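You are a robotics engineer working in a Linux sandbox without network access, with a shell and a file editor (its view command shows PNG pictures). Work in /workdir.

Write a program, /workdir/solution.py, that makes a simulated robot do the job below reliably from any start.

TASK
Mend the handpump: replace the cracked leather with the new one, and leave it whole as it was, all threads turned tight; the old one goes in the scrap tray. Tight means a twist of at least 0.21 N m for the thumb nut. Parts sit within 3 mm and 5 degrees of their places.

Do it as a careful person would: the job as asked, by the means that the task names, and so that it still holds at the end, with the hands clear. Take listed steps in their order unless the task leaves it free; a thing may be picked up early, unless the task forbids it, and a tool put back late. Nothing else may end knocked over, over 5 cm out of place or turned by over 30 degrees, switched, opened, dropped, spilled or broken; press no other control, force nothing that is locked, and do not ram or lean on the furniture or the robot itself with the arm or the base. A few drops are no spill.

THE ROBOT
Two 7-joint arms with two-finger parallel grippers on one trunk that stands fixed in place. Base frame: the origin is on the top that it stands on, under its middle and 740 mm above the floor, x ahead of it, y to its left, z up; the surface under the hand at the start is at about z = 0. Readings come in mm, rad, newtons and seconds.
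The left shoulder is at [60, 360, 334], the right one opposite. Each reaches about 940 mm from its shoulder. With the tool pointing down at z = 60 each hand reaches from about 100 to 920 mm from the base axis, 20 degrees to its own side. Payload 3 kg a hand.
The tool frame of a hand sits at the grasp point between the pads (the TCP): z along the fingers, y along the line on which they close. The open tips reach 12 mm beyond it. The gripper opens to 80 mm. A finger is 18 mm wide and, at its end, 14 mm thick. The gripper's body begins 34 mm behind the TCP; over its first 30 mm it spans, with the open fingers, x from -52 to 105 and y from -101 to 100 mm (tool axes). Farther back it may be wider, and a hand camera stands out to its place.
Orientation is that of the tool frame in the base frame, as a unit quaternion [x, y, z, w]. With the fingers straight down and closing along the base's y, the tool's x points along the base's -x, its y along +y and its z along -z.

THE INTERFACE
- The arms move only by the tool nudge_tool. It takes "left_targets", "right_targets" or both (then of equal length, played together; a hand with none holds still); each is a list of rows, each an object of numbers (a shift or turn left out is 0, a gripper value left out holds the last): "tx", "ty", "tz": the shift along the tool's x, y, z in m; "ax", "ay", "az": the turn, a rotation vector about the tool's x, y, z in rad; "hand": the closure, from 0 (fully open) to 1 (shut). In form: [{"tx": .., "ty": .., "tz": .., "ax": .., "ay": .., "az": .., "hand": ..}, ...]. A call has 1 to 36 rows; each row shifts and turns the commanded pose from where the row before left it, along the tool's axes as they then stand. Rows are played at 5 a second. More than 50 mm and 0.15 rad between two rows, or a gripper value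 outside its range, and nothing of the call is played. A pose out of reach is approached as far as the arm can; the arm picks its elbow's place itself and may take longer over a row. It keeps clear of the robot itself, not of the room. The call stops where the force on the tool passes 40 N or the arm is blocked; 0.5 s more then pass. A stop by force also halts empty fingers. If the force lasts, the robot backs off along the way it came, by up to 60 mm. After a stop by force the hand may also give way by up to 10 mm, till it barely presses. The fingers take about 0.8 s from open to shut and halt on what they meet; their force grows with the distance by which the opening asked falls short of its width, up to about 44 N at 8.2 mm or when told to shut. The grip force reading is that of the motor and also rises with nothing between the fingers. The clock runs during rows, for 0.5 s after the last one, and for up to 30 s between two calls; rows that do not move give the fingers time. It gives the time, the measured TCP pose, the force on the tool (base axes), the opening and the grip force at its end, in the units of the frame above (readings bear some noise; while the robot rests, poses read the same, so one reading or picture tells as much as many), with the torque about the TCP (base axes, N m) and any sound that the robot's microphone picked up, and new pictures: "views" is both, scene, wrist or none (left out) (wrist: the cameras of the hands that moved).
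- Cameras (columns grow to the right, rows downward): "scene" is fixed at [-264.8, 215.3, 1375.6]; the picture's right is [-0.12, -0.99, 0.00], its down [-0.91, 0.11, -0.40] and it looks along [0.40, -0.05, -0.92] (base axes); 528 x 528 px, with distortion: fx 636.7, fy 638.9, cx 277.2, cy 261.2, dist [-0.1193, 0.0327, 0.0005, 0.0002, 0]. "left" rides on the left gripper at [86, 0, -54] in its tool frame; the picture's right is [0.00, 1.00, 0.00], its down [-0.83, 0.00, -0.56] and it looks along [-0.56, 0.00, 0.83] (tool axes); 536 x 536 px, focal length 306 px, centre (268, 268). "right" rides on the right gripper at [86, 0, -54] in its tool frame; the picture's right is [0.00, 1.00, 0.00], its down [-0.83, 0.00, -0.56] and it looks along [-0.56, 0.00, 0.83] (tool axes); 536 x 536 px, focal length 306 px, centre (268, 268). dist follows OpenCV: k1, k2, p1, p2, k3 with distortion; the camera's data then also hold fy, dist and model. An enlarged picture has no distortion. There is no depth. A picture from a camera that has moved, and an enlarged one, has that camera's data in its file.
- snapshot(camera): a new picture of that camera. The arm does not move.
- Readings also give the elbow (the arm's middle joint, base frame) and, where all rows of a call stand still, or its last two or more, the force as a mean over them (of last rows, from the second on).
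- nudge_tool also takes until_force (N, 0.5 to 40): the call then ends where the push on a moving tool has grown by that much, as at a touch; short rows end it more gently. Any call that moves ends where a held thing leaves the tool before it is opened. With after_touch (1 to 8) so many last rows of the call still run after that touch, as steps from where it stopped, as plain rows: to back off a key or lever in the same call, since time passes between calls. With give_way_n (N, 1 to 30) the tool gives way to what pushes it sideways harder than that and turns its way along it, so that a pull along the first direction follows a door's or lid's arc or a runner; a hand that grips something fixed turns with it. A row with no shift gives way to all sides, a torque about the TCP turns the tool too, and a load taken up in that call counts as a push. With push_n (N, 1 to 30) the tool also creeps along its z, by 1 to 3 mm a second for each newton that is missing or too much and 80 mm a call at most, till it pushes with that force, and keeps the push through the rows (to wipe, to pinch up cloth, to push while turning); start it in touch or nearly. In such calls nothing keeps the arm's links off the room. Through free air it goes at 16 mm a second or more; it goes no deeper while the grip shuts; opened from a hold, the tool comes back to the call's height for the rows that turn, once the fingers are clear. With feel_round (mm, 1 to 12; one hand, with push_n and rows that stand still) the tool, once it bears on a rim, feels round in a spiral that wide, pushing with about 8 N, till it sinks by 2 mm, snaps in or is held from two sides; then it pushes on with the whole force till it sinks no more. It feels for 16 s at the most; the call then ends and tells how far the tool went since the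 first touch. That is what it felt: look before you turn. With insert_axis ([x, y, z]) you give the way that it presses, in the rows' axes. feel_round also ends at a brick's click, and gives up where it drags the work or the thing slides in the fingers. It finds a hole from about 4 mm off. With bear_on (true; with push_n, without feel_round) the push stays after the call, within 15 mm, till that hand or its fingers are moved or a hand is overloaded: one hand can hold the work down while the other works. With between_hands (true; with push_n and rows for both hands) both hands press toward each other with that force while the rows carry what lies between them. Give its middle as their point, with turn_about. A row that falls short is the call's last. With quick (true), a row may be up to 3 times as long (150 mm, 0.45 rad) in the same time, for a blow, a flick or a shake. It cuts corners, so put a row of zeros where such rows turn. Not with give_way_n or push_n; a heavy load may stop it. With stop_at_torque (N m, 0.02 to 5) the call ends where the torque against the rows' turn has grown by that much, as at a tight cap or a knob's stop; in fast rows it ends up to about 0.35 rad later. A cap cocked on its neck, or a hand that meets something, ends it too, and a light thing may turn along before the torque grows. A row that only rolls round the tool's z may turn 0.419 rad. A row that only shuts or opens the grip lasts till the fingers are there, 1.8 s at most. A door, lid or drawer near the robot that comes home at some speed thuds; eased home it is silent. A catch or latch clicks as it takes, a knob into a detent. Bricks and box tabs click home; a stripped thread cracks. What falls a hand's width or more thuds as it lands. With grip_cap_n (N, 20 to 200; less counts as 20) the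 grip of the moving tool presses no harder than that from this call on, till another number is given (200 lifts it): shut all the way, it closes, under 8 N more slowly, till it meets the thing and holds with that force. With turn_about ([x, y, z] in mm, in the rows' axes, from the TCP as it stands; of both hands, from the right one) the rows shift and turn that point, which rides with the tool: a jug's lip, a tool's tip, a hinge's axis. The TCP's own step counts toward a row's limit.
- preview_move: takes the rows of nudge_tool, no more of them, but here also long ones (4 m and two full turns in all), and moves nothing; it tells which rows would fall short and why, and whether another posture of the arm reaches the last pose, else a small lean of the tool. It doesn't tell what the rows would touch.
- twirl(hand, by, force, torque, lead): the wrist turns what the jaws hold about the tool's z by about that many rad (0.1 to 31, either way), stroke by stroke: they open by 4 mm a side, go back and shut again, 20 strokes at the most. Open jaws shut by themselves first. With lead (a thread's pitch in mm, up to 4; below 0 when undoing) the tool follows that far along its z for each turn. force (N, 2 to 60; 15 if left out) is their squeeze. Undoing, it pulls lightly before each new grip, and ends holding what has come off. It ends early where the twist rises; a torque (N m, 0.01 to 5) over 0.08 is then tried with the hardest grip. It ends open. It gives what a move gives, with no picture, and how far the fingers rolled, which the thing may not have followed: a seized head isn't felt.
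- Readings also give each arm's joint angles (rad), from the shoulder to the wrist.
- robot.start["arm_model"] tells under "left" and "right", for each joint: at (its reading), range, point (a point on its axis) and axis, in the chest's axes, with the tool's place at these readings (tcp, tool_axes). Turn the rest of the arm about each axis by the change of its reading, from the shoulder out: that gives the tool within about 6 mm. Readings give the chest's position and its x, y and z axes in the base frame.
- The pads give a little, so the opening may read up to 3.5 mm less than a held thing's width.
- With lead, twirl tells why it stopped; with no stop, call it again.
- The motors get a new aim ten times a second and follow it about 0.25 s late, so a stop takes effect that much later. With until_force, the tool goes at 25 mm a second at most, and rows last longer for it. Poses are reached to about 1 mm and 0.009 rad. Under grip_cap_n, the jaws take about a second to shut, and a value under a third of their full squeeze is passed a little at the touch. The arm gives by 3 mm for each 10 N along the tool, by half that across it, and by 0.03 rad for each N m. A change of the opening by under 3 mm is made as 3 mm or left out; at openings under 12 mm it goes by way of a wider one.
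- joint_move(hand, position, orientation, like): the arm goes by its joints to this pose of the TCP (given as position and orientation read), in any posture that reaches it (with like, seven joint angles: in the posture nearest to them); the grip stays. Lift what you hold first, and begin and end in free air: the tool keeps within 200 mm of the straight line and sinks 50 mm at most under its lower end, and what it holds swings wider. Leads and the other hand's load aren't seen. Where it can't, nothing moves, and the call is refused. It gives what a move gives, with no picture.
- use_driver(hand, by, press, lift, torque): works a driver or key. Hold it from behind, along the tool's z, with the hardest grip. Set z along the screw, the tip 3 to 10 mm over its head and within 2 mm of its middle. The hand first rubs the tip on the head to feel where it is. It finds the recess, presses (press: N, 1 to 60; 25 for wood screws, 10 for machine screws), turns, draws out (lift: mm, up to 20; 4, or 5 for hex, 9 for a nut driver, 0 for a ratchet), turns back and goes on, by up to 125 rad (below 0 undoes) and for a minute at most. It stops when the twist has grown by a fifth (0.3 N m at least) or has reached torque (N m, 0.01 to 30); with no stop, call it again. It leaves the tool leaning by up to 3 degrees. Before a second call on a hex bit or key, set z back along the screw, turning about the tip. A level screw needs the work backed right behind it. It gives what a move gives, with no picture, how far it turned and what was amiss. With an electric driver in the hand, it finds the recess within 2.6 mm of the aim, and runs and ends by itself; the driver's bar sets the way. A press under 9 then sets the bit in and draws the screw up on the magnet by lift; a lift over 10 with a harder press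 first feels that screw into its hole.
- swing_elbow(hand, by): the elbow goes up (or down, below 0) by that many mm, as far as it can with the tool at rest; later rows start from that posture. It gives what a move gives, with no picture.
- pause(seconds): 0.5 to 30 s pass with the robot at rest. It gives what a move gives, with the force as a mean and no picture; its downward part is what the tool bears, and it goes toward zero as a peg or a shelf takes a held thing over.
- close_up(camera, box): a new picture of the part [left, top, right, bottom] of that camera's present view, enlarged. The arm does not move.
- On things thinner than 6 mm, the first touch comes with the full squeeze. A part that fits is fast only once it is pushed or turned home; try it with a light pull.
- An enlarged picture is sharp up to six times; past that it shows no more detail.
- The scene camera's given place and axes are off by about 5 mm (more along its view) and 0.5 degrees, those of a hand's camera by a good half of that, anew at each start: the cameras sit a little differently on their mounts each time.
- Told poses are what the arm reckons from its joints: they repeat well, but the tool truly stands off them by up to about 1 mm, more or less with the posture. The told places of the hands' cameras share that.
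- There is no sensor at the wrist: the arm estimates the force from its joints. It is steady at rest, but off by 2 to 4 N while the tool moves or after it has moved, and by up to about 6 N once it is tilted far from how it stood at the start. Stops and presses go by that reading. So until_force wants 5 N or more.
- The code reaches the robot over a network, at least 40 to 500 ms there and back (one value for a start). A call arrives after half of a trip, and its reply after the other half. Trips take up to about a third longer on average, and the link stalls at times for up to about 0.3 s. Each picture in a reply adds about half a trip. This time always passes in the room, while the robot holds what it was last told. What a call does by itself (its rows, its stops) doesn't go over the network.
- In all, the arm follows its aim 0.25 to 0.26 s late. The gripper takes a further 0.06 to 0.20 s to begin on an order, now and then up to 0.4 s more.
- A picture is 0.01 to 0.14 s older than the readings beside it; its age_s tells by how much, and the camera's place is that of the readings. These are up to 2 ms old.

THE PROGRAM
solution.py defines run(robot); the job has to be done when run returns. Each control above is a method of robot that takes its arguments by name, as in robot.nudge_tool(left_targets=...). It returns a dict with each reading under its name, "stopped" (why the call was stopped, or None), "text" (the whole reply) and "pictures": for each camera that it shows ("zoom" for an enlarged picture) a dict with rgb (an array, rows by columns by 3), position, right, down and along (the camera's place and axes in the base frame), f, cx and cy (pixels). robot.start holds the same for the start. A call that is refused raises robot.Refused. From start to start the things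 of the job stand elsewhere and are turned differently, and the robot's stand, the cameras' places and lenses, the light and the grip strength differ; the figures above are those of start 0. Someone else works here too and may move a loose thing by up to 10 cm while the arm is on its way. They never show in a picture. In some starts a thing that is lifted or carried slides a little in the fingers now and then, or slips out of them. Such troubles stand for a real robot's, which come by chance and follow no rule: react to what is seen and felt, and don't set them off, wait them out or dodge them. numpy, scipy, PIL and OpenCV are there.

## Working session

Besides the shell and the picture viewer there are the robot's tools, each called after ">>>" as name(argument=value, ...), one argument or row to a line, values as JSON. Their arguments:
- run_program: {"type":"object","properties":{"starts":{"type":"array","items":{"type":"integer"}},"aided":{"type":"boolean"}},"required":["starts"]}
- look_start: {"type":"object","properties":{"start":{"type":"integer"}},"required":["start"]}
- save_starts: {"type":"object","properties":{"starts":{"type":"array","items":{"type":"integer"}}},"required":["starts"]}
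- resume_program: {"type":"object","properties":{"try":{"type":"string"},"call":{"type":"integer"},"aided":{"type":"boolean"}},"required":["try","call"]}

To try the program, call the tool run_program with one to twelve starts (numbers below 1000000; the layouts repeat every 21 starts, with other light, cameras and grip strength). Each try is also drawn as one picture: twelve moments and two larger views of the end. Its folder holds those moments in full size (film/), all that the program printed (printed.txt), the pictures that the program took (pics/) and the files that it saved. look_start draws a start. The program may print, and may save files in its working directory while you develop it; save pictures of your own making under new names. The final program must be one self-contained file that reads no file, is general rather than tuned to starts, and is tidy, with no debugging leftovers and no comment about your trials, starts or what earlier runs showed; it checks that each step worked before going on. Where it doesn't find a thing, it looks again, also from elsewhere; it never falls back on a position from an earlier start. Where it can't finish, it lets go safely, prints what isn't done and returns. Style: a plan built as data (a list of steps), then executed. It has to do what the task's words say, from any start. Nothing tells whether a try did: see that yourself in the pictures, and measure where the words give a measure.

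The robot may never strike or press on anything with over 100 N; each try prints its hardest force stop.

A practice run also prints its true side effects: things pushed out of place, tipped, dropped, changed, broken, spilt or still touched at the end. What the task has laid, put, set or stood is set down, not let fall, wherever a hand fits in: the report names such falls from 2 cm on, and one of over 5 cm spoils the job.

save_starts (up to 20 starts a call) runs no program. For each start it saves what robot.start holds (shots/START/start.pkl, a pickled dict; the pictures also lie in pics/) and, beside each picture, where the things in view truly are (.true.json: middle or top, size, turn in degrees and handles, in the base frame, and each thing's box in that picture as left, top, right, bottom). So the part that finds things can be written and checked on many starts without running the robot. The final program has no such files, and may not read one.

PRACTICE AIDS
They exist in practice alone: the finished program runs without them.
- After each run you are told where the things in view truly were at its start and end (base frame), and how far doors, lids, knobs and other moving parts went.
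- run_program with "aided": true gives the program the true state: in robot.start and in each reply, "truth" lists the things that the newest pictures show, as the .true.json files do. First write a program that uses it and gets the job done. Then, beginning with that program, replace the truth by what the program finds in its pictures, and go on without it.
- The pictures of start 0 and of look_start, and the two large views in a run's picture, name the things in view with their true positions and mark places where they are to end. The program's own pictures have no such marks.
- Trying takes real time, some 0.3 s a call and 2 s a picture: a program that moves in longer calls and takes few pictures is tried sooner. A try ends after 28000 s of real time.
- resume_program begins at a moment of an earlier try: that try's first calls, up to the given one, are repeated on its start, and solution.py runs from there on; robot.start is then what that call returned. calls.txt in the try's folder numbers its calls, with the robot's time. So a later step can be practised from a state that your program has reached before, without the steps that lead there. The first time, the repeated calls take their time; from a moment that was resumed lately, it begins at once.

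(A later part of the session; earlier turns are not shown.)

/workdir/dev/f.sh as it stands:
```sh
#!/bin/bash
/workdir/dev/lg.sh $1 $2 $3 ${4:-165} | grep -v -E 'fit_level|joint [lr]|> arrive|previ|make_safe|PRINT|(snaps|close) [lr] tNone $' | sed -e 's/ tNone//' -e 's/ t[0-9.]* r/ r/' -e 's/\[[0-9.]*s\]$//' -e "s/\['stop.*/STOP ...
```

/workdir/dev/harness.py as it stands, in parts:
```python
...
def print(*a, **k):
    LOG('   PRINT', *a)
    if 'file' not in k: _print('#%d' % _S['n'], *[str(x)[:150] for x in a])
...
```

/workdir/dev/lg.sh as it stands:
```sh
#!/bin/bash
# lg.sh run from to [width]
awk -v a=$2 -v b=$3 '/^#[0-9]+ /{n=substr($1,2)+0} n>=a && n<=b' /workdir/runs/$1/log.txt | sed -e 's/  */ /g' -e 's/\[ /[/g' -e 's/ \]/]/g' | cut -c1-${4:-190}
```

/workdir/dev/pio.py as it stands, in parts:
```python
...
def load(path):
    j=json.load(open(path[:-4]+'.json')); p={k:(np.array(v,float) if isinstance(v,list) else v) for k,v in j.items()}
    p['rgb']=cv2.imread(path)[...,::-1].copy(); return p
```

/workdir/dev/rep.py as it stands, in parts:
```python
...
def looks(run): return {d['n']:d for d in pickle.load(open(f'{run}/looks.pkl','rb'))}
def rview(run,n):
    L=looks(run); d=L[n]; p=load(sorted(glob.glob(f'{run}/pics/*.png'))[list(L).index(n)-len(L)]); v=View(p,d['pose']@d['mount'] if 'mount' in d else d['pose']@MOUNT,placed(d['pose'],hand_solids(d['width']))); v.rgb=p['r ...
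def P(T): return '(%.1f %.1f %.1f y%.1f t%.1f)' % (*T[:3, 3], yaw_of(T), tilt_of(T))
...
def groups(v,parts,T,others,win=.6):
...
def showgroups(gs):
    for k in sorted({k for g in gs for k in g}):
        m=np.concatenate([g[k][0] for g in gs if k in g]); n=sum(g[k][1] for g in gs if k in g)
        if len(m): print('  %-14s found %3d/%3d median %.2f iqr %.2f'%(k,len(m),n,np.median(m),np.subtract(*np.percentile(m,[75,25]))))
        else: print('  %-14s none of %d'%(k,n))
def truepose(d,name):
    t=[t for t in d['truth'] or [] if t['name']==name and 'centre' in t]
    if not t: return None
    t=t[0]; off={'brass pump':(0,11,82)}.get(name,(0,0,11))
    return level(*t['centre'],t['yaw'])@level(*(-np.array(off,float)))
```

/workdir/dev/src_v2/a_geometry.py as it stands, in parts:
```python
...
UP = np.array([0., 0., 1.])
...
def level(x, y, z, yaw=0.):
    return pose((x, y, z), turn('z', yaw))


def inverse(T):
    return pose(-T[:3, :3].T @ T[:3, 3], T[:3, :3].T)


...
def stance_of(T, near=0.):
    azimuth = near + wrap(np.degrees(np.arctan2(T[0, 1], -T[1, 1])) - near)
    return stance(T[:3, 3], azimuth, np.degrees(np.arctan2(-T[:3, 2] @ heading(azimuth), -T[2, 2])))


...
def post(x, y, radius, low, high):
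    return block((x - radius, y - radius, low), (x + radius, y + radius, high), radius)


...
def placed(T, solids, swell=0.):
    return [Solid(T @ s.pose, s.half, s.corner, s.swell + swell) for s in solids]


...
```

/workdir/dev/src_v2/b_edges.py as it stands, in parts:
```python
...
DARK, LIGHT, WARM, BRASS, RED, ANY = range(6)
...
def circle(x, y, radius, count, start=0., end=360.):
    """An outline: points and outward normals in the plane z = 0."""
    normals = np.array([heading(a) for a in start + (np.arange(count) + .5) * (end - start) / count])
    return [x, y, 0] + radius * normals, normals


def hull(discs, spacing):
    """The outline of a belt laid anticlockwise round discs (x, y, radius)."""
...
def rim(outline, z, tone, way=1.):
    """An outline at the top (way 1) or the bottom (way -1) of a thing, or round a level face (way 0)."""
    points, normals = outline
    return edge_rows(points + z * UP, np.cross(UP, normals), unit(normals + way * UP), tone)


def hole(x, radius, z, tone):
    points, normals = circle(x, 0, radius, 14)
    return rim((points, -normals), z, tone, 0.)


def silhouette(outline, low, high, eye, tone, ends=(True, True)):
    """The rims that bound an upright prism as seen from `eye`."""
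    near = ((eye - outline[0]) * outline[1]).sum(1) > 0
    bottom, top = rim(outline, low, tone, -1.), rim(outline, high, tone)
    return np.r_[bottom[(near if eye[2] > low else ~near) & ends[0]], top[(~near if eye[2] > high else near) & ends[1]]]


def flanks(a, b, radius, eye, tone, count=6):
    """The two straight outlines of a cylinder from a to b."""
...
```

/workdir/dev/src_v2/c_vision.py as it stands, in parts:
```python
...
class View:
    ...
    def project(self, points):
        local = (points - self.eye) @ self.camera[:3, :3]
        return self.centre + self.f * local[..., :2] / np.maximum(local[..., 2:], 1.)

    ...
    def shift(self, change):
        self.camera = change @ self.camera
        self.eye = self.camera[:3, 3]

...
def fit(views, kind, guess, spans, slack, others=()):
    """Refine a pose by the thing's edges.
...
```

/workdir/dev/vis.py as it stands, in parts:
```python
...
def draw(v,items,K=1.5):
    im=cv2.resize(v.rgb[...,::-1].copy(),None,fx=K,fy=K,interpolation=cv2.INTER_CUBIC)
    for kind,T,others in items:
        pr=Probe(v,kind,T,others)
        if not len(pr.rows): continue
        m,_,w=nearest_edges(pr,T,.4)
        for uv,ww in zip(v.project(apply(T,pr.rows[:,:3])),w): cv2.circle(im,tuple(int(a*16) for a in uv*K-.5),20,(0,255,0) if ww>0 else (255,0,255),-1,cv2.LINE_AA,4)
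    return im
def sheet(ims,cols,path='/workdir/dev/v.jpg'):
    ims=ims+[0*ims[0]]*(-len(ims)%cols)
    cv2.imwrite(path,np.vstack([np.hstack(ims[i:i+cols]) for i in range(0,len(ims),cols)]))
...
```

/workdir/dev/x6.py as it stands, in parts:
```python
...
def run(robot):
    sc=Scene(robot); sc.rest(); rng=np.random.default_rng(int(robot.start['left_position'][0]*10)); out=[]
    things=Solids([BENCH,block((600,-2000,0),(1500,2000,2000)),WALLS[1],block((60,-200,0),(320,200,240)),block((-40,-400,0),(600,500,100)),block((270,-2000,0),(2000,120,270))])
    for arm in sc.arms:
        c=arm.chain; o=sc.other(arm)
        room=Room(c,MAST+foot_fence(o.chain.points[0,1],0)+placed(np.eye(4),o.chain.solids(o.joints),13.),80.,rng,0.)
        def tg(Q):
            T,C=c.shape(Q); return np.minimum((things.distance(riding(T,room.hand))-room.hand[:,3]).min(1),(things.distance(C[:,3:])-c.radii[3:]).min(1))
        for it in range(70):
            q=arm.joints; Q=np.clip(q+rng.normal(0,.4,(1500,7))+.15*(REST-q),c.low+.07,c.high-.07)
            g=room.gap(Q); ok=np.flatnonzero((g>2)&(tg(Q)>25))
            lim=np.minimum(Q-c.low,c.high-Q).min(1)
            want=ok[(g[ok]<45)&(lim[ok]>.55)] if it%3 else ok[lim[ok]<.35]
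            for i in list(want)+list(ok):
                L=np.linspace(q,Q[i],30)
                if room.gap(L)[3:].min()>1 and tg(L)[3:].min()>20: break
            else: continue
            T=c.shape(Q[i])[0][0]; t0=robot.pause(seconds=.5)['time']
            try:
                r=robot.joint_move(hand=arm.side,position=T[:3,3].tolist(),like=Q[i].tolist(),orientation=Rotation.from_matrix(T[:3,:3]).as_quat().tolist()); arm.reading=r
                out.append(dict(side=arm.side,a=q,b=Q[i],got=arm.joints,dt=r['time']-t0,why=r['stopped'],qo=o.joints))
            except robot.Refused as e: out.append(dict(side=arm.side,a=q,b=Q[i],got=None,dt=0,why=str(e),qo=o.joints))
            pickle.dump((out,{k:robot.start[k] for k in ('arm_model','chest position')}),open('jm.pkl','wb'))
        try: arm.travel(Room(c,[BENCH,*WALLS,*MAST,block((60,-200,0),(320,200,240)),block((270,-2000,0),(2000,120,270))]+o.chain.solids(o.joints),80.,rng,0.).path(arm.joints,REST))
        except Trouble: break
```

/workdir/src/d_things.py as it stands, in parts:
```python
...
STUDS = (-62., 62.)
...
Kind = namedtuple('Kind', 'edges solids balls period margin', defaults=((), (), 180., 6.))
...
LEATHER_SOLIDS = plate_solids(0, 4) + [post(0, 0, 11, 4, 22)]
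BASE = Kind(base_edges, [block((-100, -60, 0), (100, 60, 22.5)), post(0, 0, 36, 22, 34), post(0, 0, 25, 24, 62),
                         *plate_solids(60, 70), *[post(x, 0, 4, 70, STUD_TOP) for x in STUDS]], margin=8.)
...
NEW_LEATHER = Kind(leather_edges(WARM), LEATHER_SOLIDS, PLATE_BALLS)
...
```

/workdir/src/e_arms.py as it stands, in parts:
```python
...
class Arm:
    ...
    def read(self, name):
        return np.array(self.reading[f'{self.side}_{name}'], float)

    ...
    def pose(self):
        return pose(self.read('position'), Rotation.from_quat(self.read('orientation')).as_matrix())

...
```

View /workdir/dev/v.jpg

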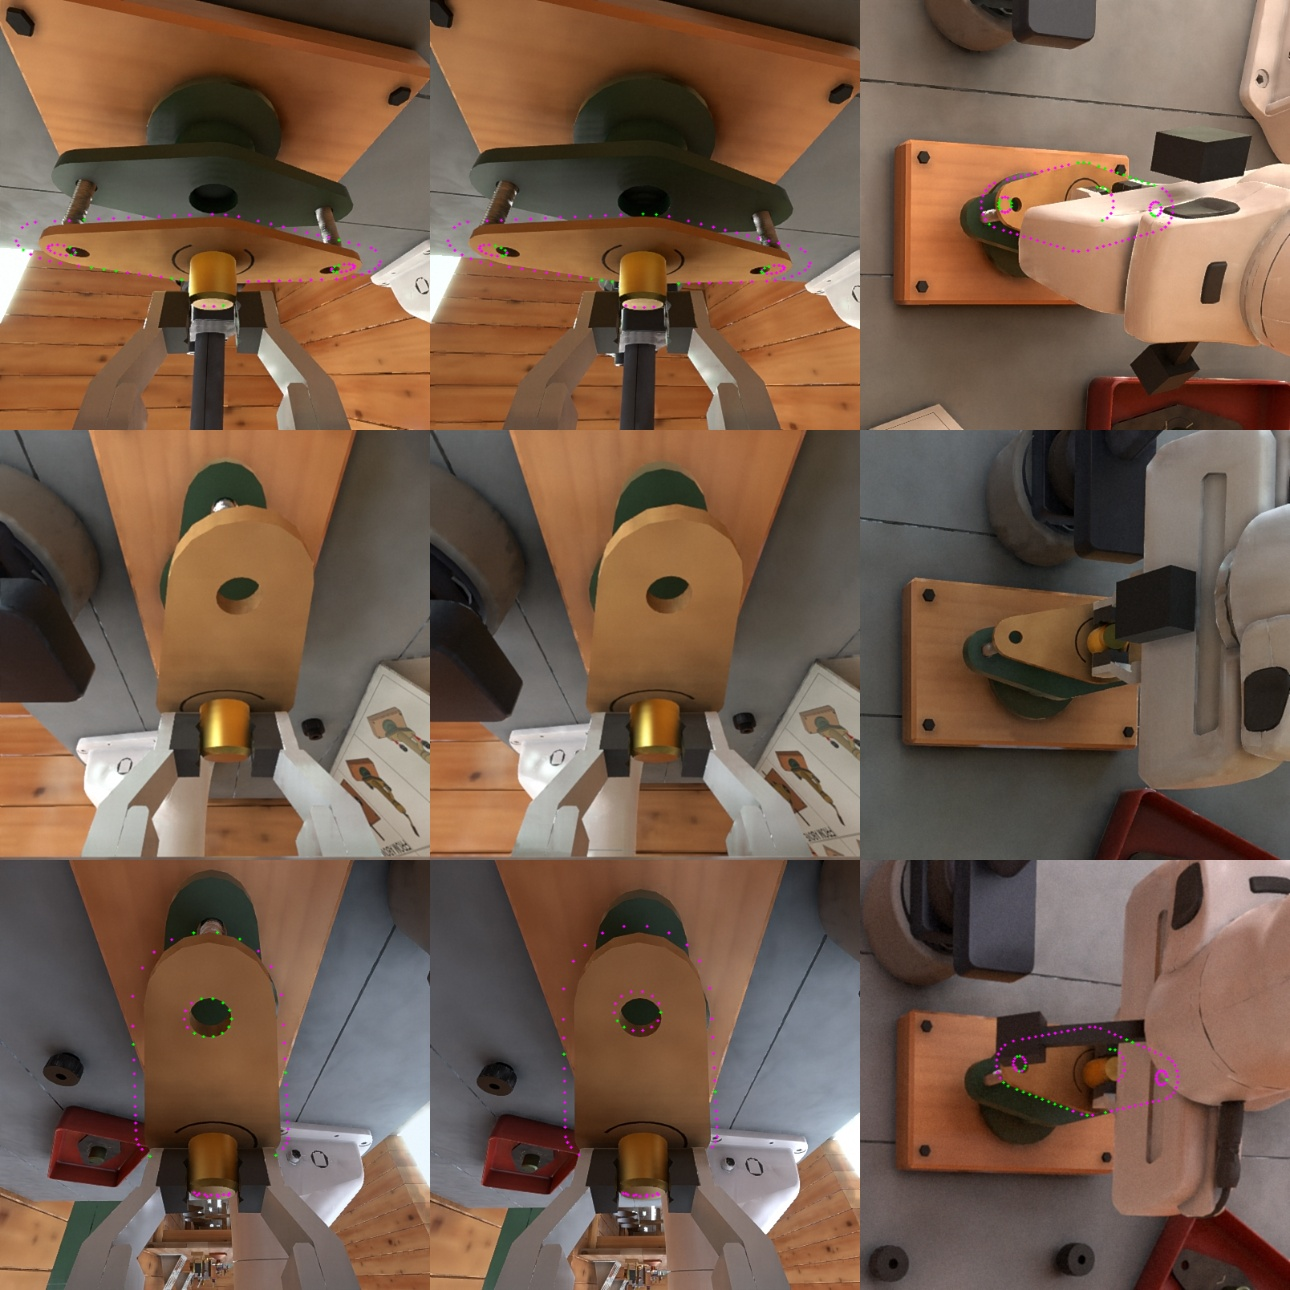

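```bash
cd /workdir; cat > dev/t21.py <<'E'
exec(open('/workdir/dev/rep.py').read())
import re
from scipy.optimize import least_squares
V=[]
for s in (1,2,5,9,15,16,18,19):
    run=f'runs/023_start{s}'; log=open(run+'/log.txt').read()
    for m in re.finditer(r'#(\d+) close [^\n]*\n[^\n]*\n   > examine \. new leather \(([^)]*)\) -> \(([^)]*)\) share ([\d.]+)[^\n]*\n#\d+ nudge',log):
        x,y,z,yaw,_=[float(a.lstrip('yt')) for a in m.group(3).split()]
        if float(m.group(4))>.7 and z<5: V.append((s,int(m.group(1)),rview(run,int(m.group(1))),level(x,y,z,yaw)))
print(len(V))
def parts(d):
    out=hull([(62,0,d['r1']),(0,0,d['r0']),(-62,0,d['r1']),(0,0,d['r0'])],3.); ax=np.abs(out[0][:,0])
    def sel(m): return out[0][m],out[1][m]
    P_={}
    for k,m in (('end',ax>70),('near end',(ax>45)&(ax<=70)),('flank',(ax>15)&(ax<=45)),('mid',ax<=15)):
        P_[k+' top']=lambda eye,m=m: silhouette(sel(m),0,d['t'],eye,WARM,(False,True)); P_[k+' bot']=lambda eye,m=m: silhouette(sel(m),0,d['t'],eye,WARM,(True,False))
    P_['hole']=lambda eye: np.concatenate([hole(x,d['h'],d['t'],ANY) for x in STUDS])
    P_['knobtop']=lambda eye: rim(circle(0,0,d['k'],24),d['kh'],ANY,0.)
    P_['knobside']=lambda eye: flanks((0,0,d['t']+2),(0,0,d['kh']-2),d['k'],eye,ANY,8)
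    P_['knobfoot']=lambda eye: silhouette(circle(0,0,d['k'],24),d['t'],d['kh'],eye,ANY,(True,False))
    return P_
d=eval(sys.argv[1]); P_=parts(d); sol=[post(0,0,d['k']-.5,3,d['kh'])]
K=Kind(lambda eye: np.concatenate([f(eye) for f in P_.values()]),sol)
gs=[];ims=[]
for s,n,v,T in V:
    f=fit([v],K,T,(0,0,0,0,0,0),(3,3,.7,.3,.3,2)); f=fit([v],K,pose(-f.pose[2,3]*UP)@f.pose,(0,0,0,0,0,0),(3,3,.7,.3,.3,2)); print(s,n,P(f.pose),'%.2f'%f.share,end='; ')
    gs.append(groups(v,P_,f.pose,placed(f.pose,sol),1.2)); ims.append(draw(v,[(K,f.pose,[])],1.2))
print(); showgroups(gs); sheet(ims[:12:3],2)
E
OMP_NUM_THREADS=1 python3 dev/t21.py "dict(r1=14,r0=28.5,t=4,h=4.5,k=10.5,kh=22)"
```

```text
19
1 384 (187.5 -230.9 1.5 y-7.2 t0.8) 0.61; 1 467 (362.7 176.9 0.1 y-94.0 t1.2) 0.46; 2 242 (111.0 -180.2 -0.4 y-139.5 t1.0) 0.51; 5 357 (-2.2 -198.0 0.5 y-106.3 t1.1) 0.49; 5 441 (449.2 64.0 0.3 y-122.8 t1.2) 0.44; 5 561 (539.4 22.8 1.0 y-125.5 t1.2) 0.45; 5 579 (539.9 23.5 1.9 y-126.1 t0.8) 0.57; 9 224 (111.9 -163.1 0.6 y61.2 t0.8) 0.50; 15 257 (171.2 -112.9 0.8 y-42.8 t0.7) 0.50; 16 266 (77.1 -171.8 -0.2 y-126.3 t1.3) 0.47; 16 290 (210.1 -178.2 0.6 y-90.0 t0.7) 0.48; 16 373 (154.4 -152.4 0.9 y-30.5 t0.9) 0.53; 16 460 (156.9 -150.4 2.1 y-29.6 t0.7) 0.60; 18 255 (190.7 -296.9 1.9 y-78.6 t1.8) 0.88; 18 343 (271.7 -330.8 1.2 y-84.5 t0.8) 0.38; 18 369 (268.1 -327.4 -0.6 y-91.9 t1.4) 0.45; 18 456 (269.5 -334.1 0.3 y-91.0 t0.8) 0.46; 19 256 (225.9 -304.2 0.7 y153.6 t1.5) 0.47; 19 294 (226.4 -304.1 1.1 y153.6 t0.9) 0.47; 
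  end bot        found  88/ 88 median 0.00 iqr 0.34
  end top        found 273/286 median 0.11 iqr 0.24
  flank bot      found  83/ 88 median 0.21 iqr 0.47
  flank top      found 468/748 median 1.37 iqr 0.29
  hole           found 512/532 median 0.07 iqr 0.65
  knobfoot       found 199/199 median -0.31 iqr 0.51
  knobside       found 272/272 median 0.05 iqr 0.28
  knobtop        found 452/456 median 0.15 iqr 0.64
  mid bot        found  36/ 36 median 0.30 iqr 0.78
  mid top        found 115/337 median 1.47 iqr 0.27
  near end bot   found 103/104 median 0.17 iqr 0.75
  near end top   found 527/650 median 1.04 iqr 0.60
```

View /workdir/dev/v.jpg

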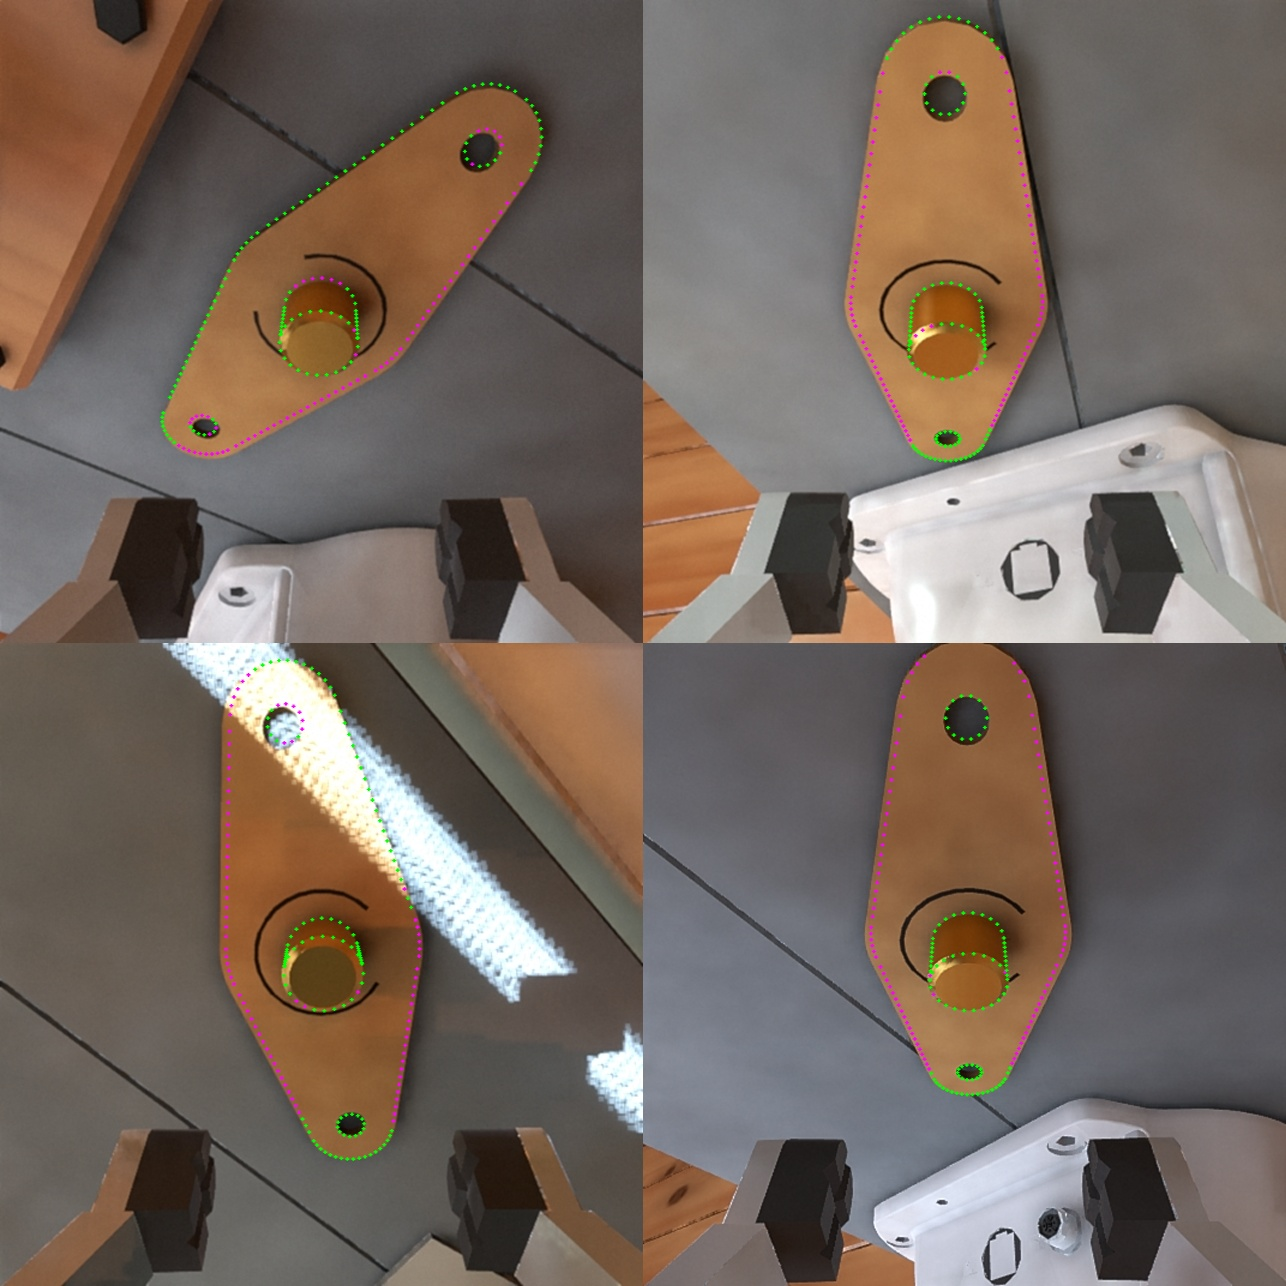

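```bash
cd /workdir; OMP_NUM_THREADS=1 python3 dev/t21.py "dict(r1=15.5,r0=30,t=4,h=5,k=10.5,kh=22)" | tail -12;  python3 - <<'E'
exec(open('/workdir/dev/rep.py').read())
ims=[]
for s,n in ((18,262),(16,297)):
    v=rview(f'runs/023_start{s}',n); T=truepose(v.d,'new leather'); print(stance_of(v.d['pose']),v.d['width'],v.eye,[t for t in v.d['truth'] if t['name']=='new leather'])
    f=fit([v],NEW_LEATHER,T,(12,12,12,0,0,0),(5,5,5,3,3,3)); print(P(T),P(f.pose),f.share)
    ims+=[draw(v,[(NEW_LEATHER,f.pose,[]),(BASE,v.d['at']['base'],placed(f.pose,LEATHER_SOLIDS))],1.2)]
sheet(ims,2)
E
```

```text
  end bot        found 116/116 median -0.45 iqr 0.56
  end top        found 381/384 median -0.05 iqr 0.19
  flank bot      found  77/ 77 median 0.03 iqr 0.14
  flank top      found 757/759 median 0.10 iqr 0.14
  hole           found 530/530 median 0.31 iqr 0.47
  knobfoot       found 198/198 median 0.19 iqr 0.23
  knobside       found 272/272 median 0.21 iqr 0.33
  knobtop        found 452/456 median -0.25 iqr 1.31
  mid bot        found  36/ 36 median 0.12 iqr 0.15
  mid top        found 373/374 median 0.21 iqr 0.14
  near end bot   found  78/ 78 median -0.26 iqr 0.27
  near end top   found 603/604 median -0.11 iqr 0.18
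[185.9   29.8  131.2   10.17  21.88] 18.3 [286.22  46.51 148.77] [{'name': 'new leather', 'centre': [187.0, 30.0, 112.0], 'size': [155.0, 60.0, 22.0], 'yaw': -89.0, 'tilt': 0, 'foot_top_z': [101.0, 123.0]}]
(187.0 30.0 101.0 y-89.0 t0.0) (186.0 31.3 102.9 y-87.5 t1.8) 0.4731182795698925
[135.8   79.2  131.   -90.41  16.01] 18.4 [134.44 -15.23 158.44] [{'name': 'new leather', 'centre': [136.0, 79.0, 123.0], 'size': [155.0, 60.0, 22.0], 'yaw': -90.0, 'tilt': 0, 'foot_top_z': [112.0, 134.0]}]
(136.0 79.0 112.0 y-90.0 t0.0) (136.6 84.2 104.5 y-91.3 t4.0) 0.5737704918032787
```

View /workdir/dev/v.jpg

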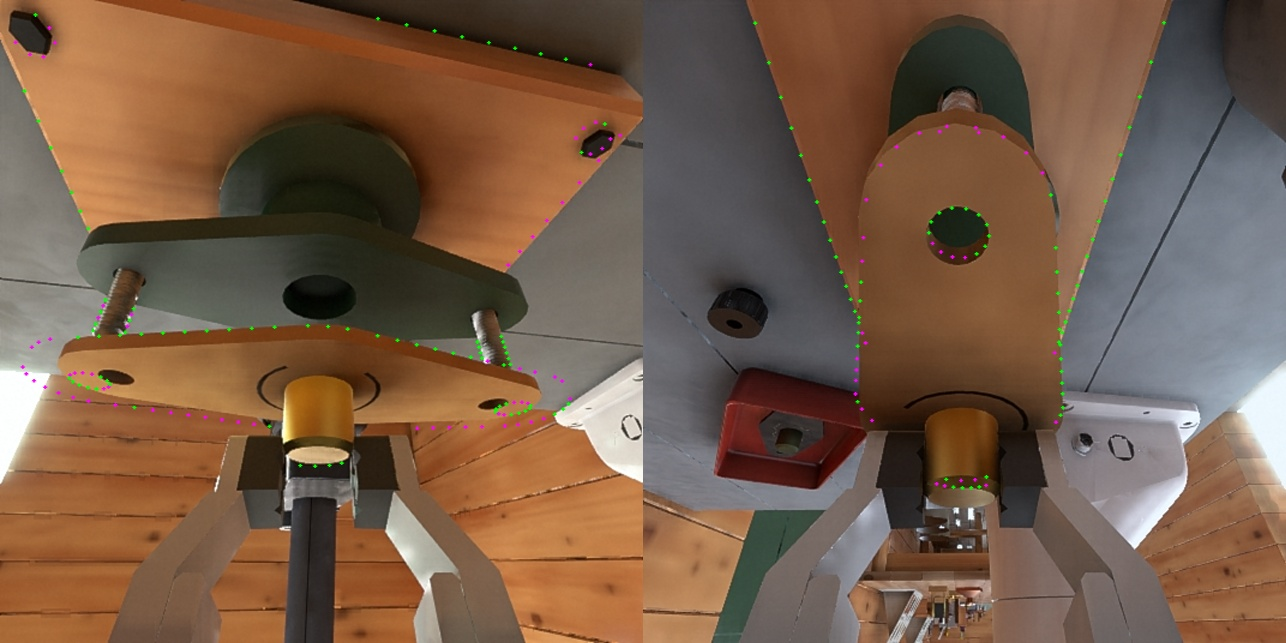

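```bash
cd /workdir; python3 - <<'E'
exec(open('/workdir/dev/rep.py').read())
v=rview('runs/023_start18',262); print(v.f,v.centre,v.size)
def ray(u,w): return v.camera[:3,:3]@np.r_[(np.array([u,w])/1.2-v.centre)/v.f,1]
for z in (95,100,105,110):
    a,b=[v.eye+r*(z-v.eye[2])/r[2] for r in (ray(117,377),ray(492,404))]; k=ray(318,456); print(z,a,b,np.linalg.norm(a-b),v.eye+k*(z+18-v.eye[2])/k[2])
for p in ((186,92,95),(186,-32,95),(186,92,70),(186,-32,70),(185.9,29.8,131.2)): print(p,v.project(np.array(p,float))*1.2)
print(inverse(v.d['pose'])@v.camera)
E
dev/f.sh 023_start16 291 303 | grep -v '> see_held'
```

```text
306.1 [268. 268.] [536 536]
95 [162.38  95.    95.  ] [161.71 -43.54  95.  ] 138.5495728135792 [142.64  22.67 113.  ]
100 [173.9   90.49 100.  ] [173.29 -35.17 100.  ] 125.6667585950894 [162.71  26.   118.  ]
105 [185.41  85.98 105.  ] [184.86 -26.8  105.  ] 112.78394437659962 [182.78  29.33 123.  ]
110 [196.93  81.47 110.  ] [196.44 -18.43 110.  ] 99.90113015810982 [202.85  32.67 128.  ]
(186, 92, 95) [104.91 342.69]
(186, -32, 95) [500.39 375.28]
(186, 92, 70) [130.22 276.36]
(186, -32, 70) [482.2  314.25]
(185.9, 29.8, 131.2) [318.05 485.94]
[[ -0.    -0.83  -0.56  87.82]
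 [  1.    -0.    -0.     1.28]
 [  0.    -0.56   0.83 -54.2 ]
 [  0.     0.     0.     1.  ]]
#291 nudge l r1 [210.2 -192.5 72.2 -89.92 15.93] e[0.04 -0.29 0.09] lag-0.06 F[-0.4 -0.6 0.5] Tz0.08 w44.5 g0 
#292 nudge l r11 [210. -177.1 19.3 -89.92 15.93] e[-0.12 -0.05 0.06] lag-0.06 F[0.4 -1.1 0.3] Tz0.16 w44.5 g0 
 > reach_for left new leather (210.0 -180.5 0.0 y-90.0 t0.0) [209.96 -180.47 19.2 -90. 16.] -> (5.2 -0.1 18.6 y-0.1 t164.1) 
#293 nudge l r2 [210. -177.1 19.3 -89.91 16.01] e[-0.12 -0.05 0.06] lag-0.05 F[0.3 -1. 0.4] Tz0.19 w18.4 g48 
#294 nudge l r9 [210.2 -177. 46.1 -89.92 15.93] e[0.08 0.07 -0.08] lag-0.06 F[-0.7 -1.4 -0.5] Tz-0.04 w18.4 g48 
#295 nudge l r1 [210.1 -180.8 52.4 -89.92 15.93] e[0.17 -0.34 0.22] lag0.08 F[-0.1 -0.7 -0.7] Tz-0.05 w18.4 g48 
#296 nudge l r20 [135.8 79.2 131. -90.41 16.01] e[-0.19 -0.51 -0.18] lag0.04 F[-0.1 -1.4 0.3] Tz0.14 w18.4 g48 
#297 close l new lea[136 79 123] y-90 t0 
 fit see_held 1 (135.3 82.2 123.5 y-89.6 t1.1) share 0.66 n 41 moved [-2.92 -0.65 -7.38] err [0.14 0.3 0.2 0.54 0.17 0.25]
#298 nudge l r1 [136.4 76.9 126.6 -91.17 14.96] e[-0.07 0.07 -0.11] lag0.20 F[0.7 -0.2 -0.1] Tz0.14 w18.4 g48 
#299 snaps l new lea[137 76 118] y-91 t1 
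 fit sight_over_studs 1 (135.5 79.7 1.1 y-90.0 t0.0) share 0.94 n 32 moved [-0. -0.44 1.12] err [2. 0.08 0.15 0.01 0.01 0.09]
 fit sight_over_studs 1 (138.7 83.1 0.1 y-90.4 t0.0) share 0.73 n 51 moved [-3.42 2.72 0.11] err [0.21 0.11 0.28 0.01 0.01 0.09]
 fit see_held 2 (135.2 79.8 120.8 y-90.9 t1.7) share 0.38 n 43 moved [-0.02 -0.78 1.76] err [0.25 0.29 0.21 0.54 0.18 0.23]
#301 nudge l r2 [136.4 77. 125.3 -91.27 14.95] e[-0.07 0.11 -0.39] lag0.09 F[1.3 -0.3 0.5] Tz0.17 w18.4 g48 
#302 nudge l r17 [136.7 76.8 113.3 -91.34 15.2] e[0.23 -0.02 21.57] lag0.02 F[-0.3 -1.9 0.9] Tz0.22 w18.4 g48 STOP
#303 nudge l r11 [136.8 76.8 113.2 -91.31 14.79] e[0.34 -0.1 21.41] lag0.06 F[-0.8 -0.9 1.2] Tz0.10 w18.4 g48 STOP
```

```bash
cd /workdir; python3 - <<'E'
exec(open('/workdir/dev/rep.py').read())
L=looks('runs/023_start18'); fs=sorted(glob.glob('runs/023_start18/pics/*.png')); print(len(L),len(fs),[ (n,fs[list(L).index(n)-len(L)][-13:]) for n in (255,262,264,265)])
import json
for n in (255,262,264,265):
    d=L[n]; p=json.load(open(fs[list(L).index(n)-len(L)][:-3]+'json')); print(n,np.array(p['position']),(d['pose']@d['mount'])[:3,3],{k:p[k] for k in p if k not in('position','right','down','along')})
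ims=[]
v=rview('runs/023_start18',265); T=truepose(v.d,'new leather'); f=fit([v],BASE,v.d['at']['base'],(8,8,0,0,0,0),(4,4,.3,.01,.01,.5),placed(T,LEATHER_SOLIDS)); v.shift(v.d['at']['base']@inverse(f.pose))
a=draw(v,[(NEW_LEATHER,T,[]),(BASE,v.d['at']['base'],[])],3)[400:1100,100:900]
v=rview('runs/023_start18',255); b=cv2.resize(draw(v,[(NEW_LEATHER,truepose(v.d,'new leather'),[])],1.5),(700,700))
cv2.imwrite('dev/v.jpg',np.hstack([a,b]))
E
```

```text
147 150 [(255, '/302_zoom.png'), (262, '/309_zoom.png'), (264, '/311_left.png'), (265, '/312_zoom.png')]
255 [ 307.  -249.1  102.7] [ 308.91 -251.25  102.32] {'f': 455.7, 'cx': 271.0, 'cy': 278.4, 'age_s': 0.05}
262 [284.4  48.7 149.2] [286.22  46.51 148.77] {'f': 306.1, 'cx': 268.0, 'cy': 268.0, 'age_s': 0.049}
264 [276.8  47.8 145. ] [278.6   45.79 144.25] {'f': 306.1, 'cx': 268.0, 'cy': 268.0, 'age_s': 0.025}
265 [ 249.3 -330.   559.2] [ 249.25 -329.94  553.  ] {'f': 976.5, 'cx': -76.6, 'cy': 465.8, 'age_s': 0.035}
```

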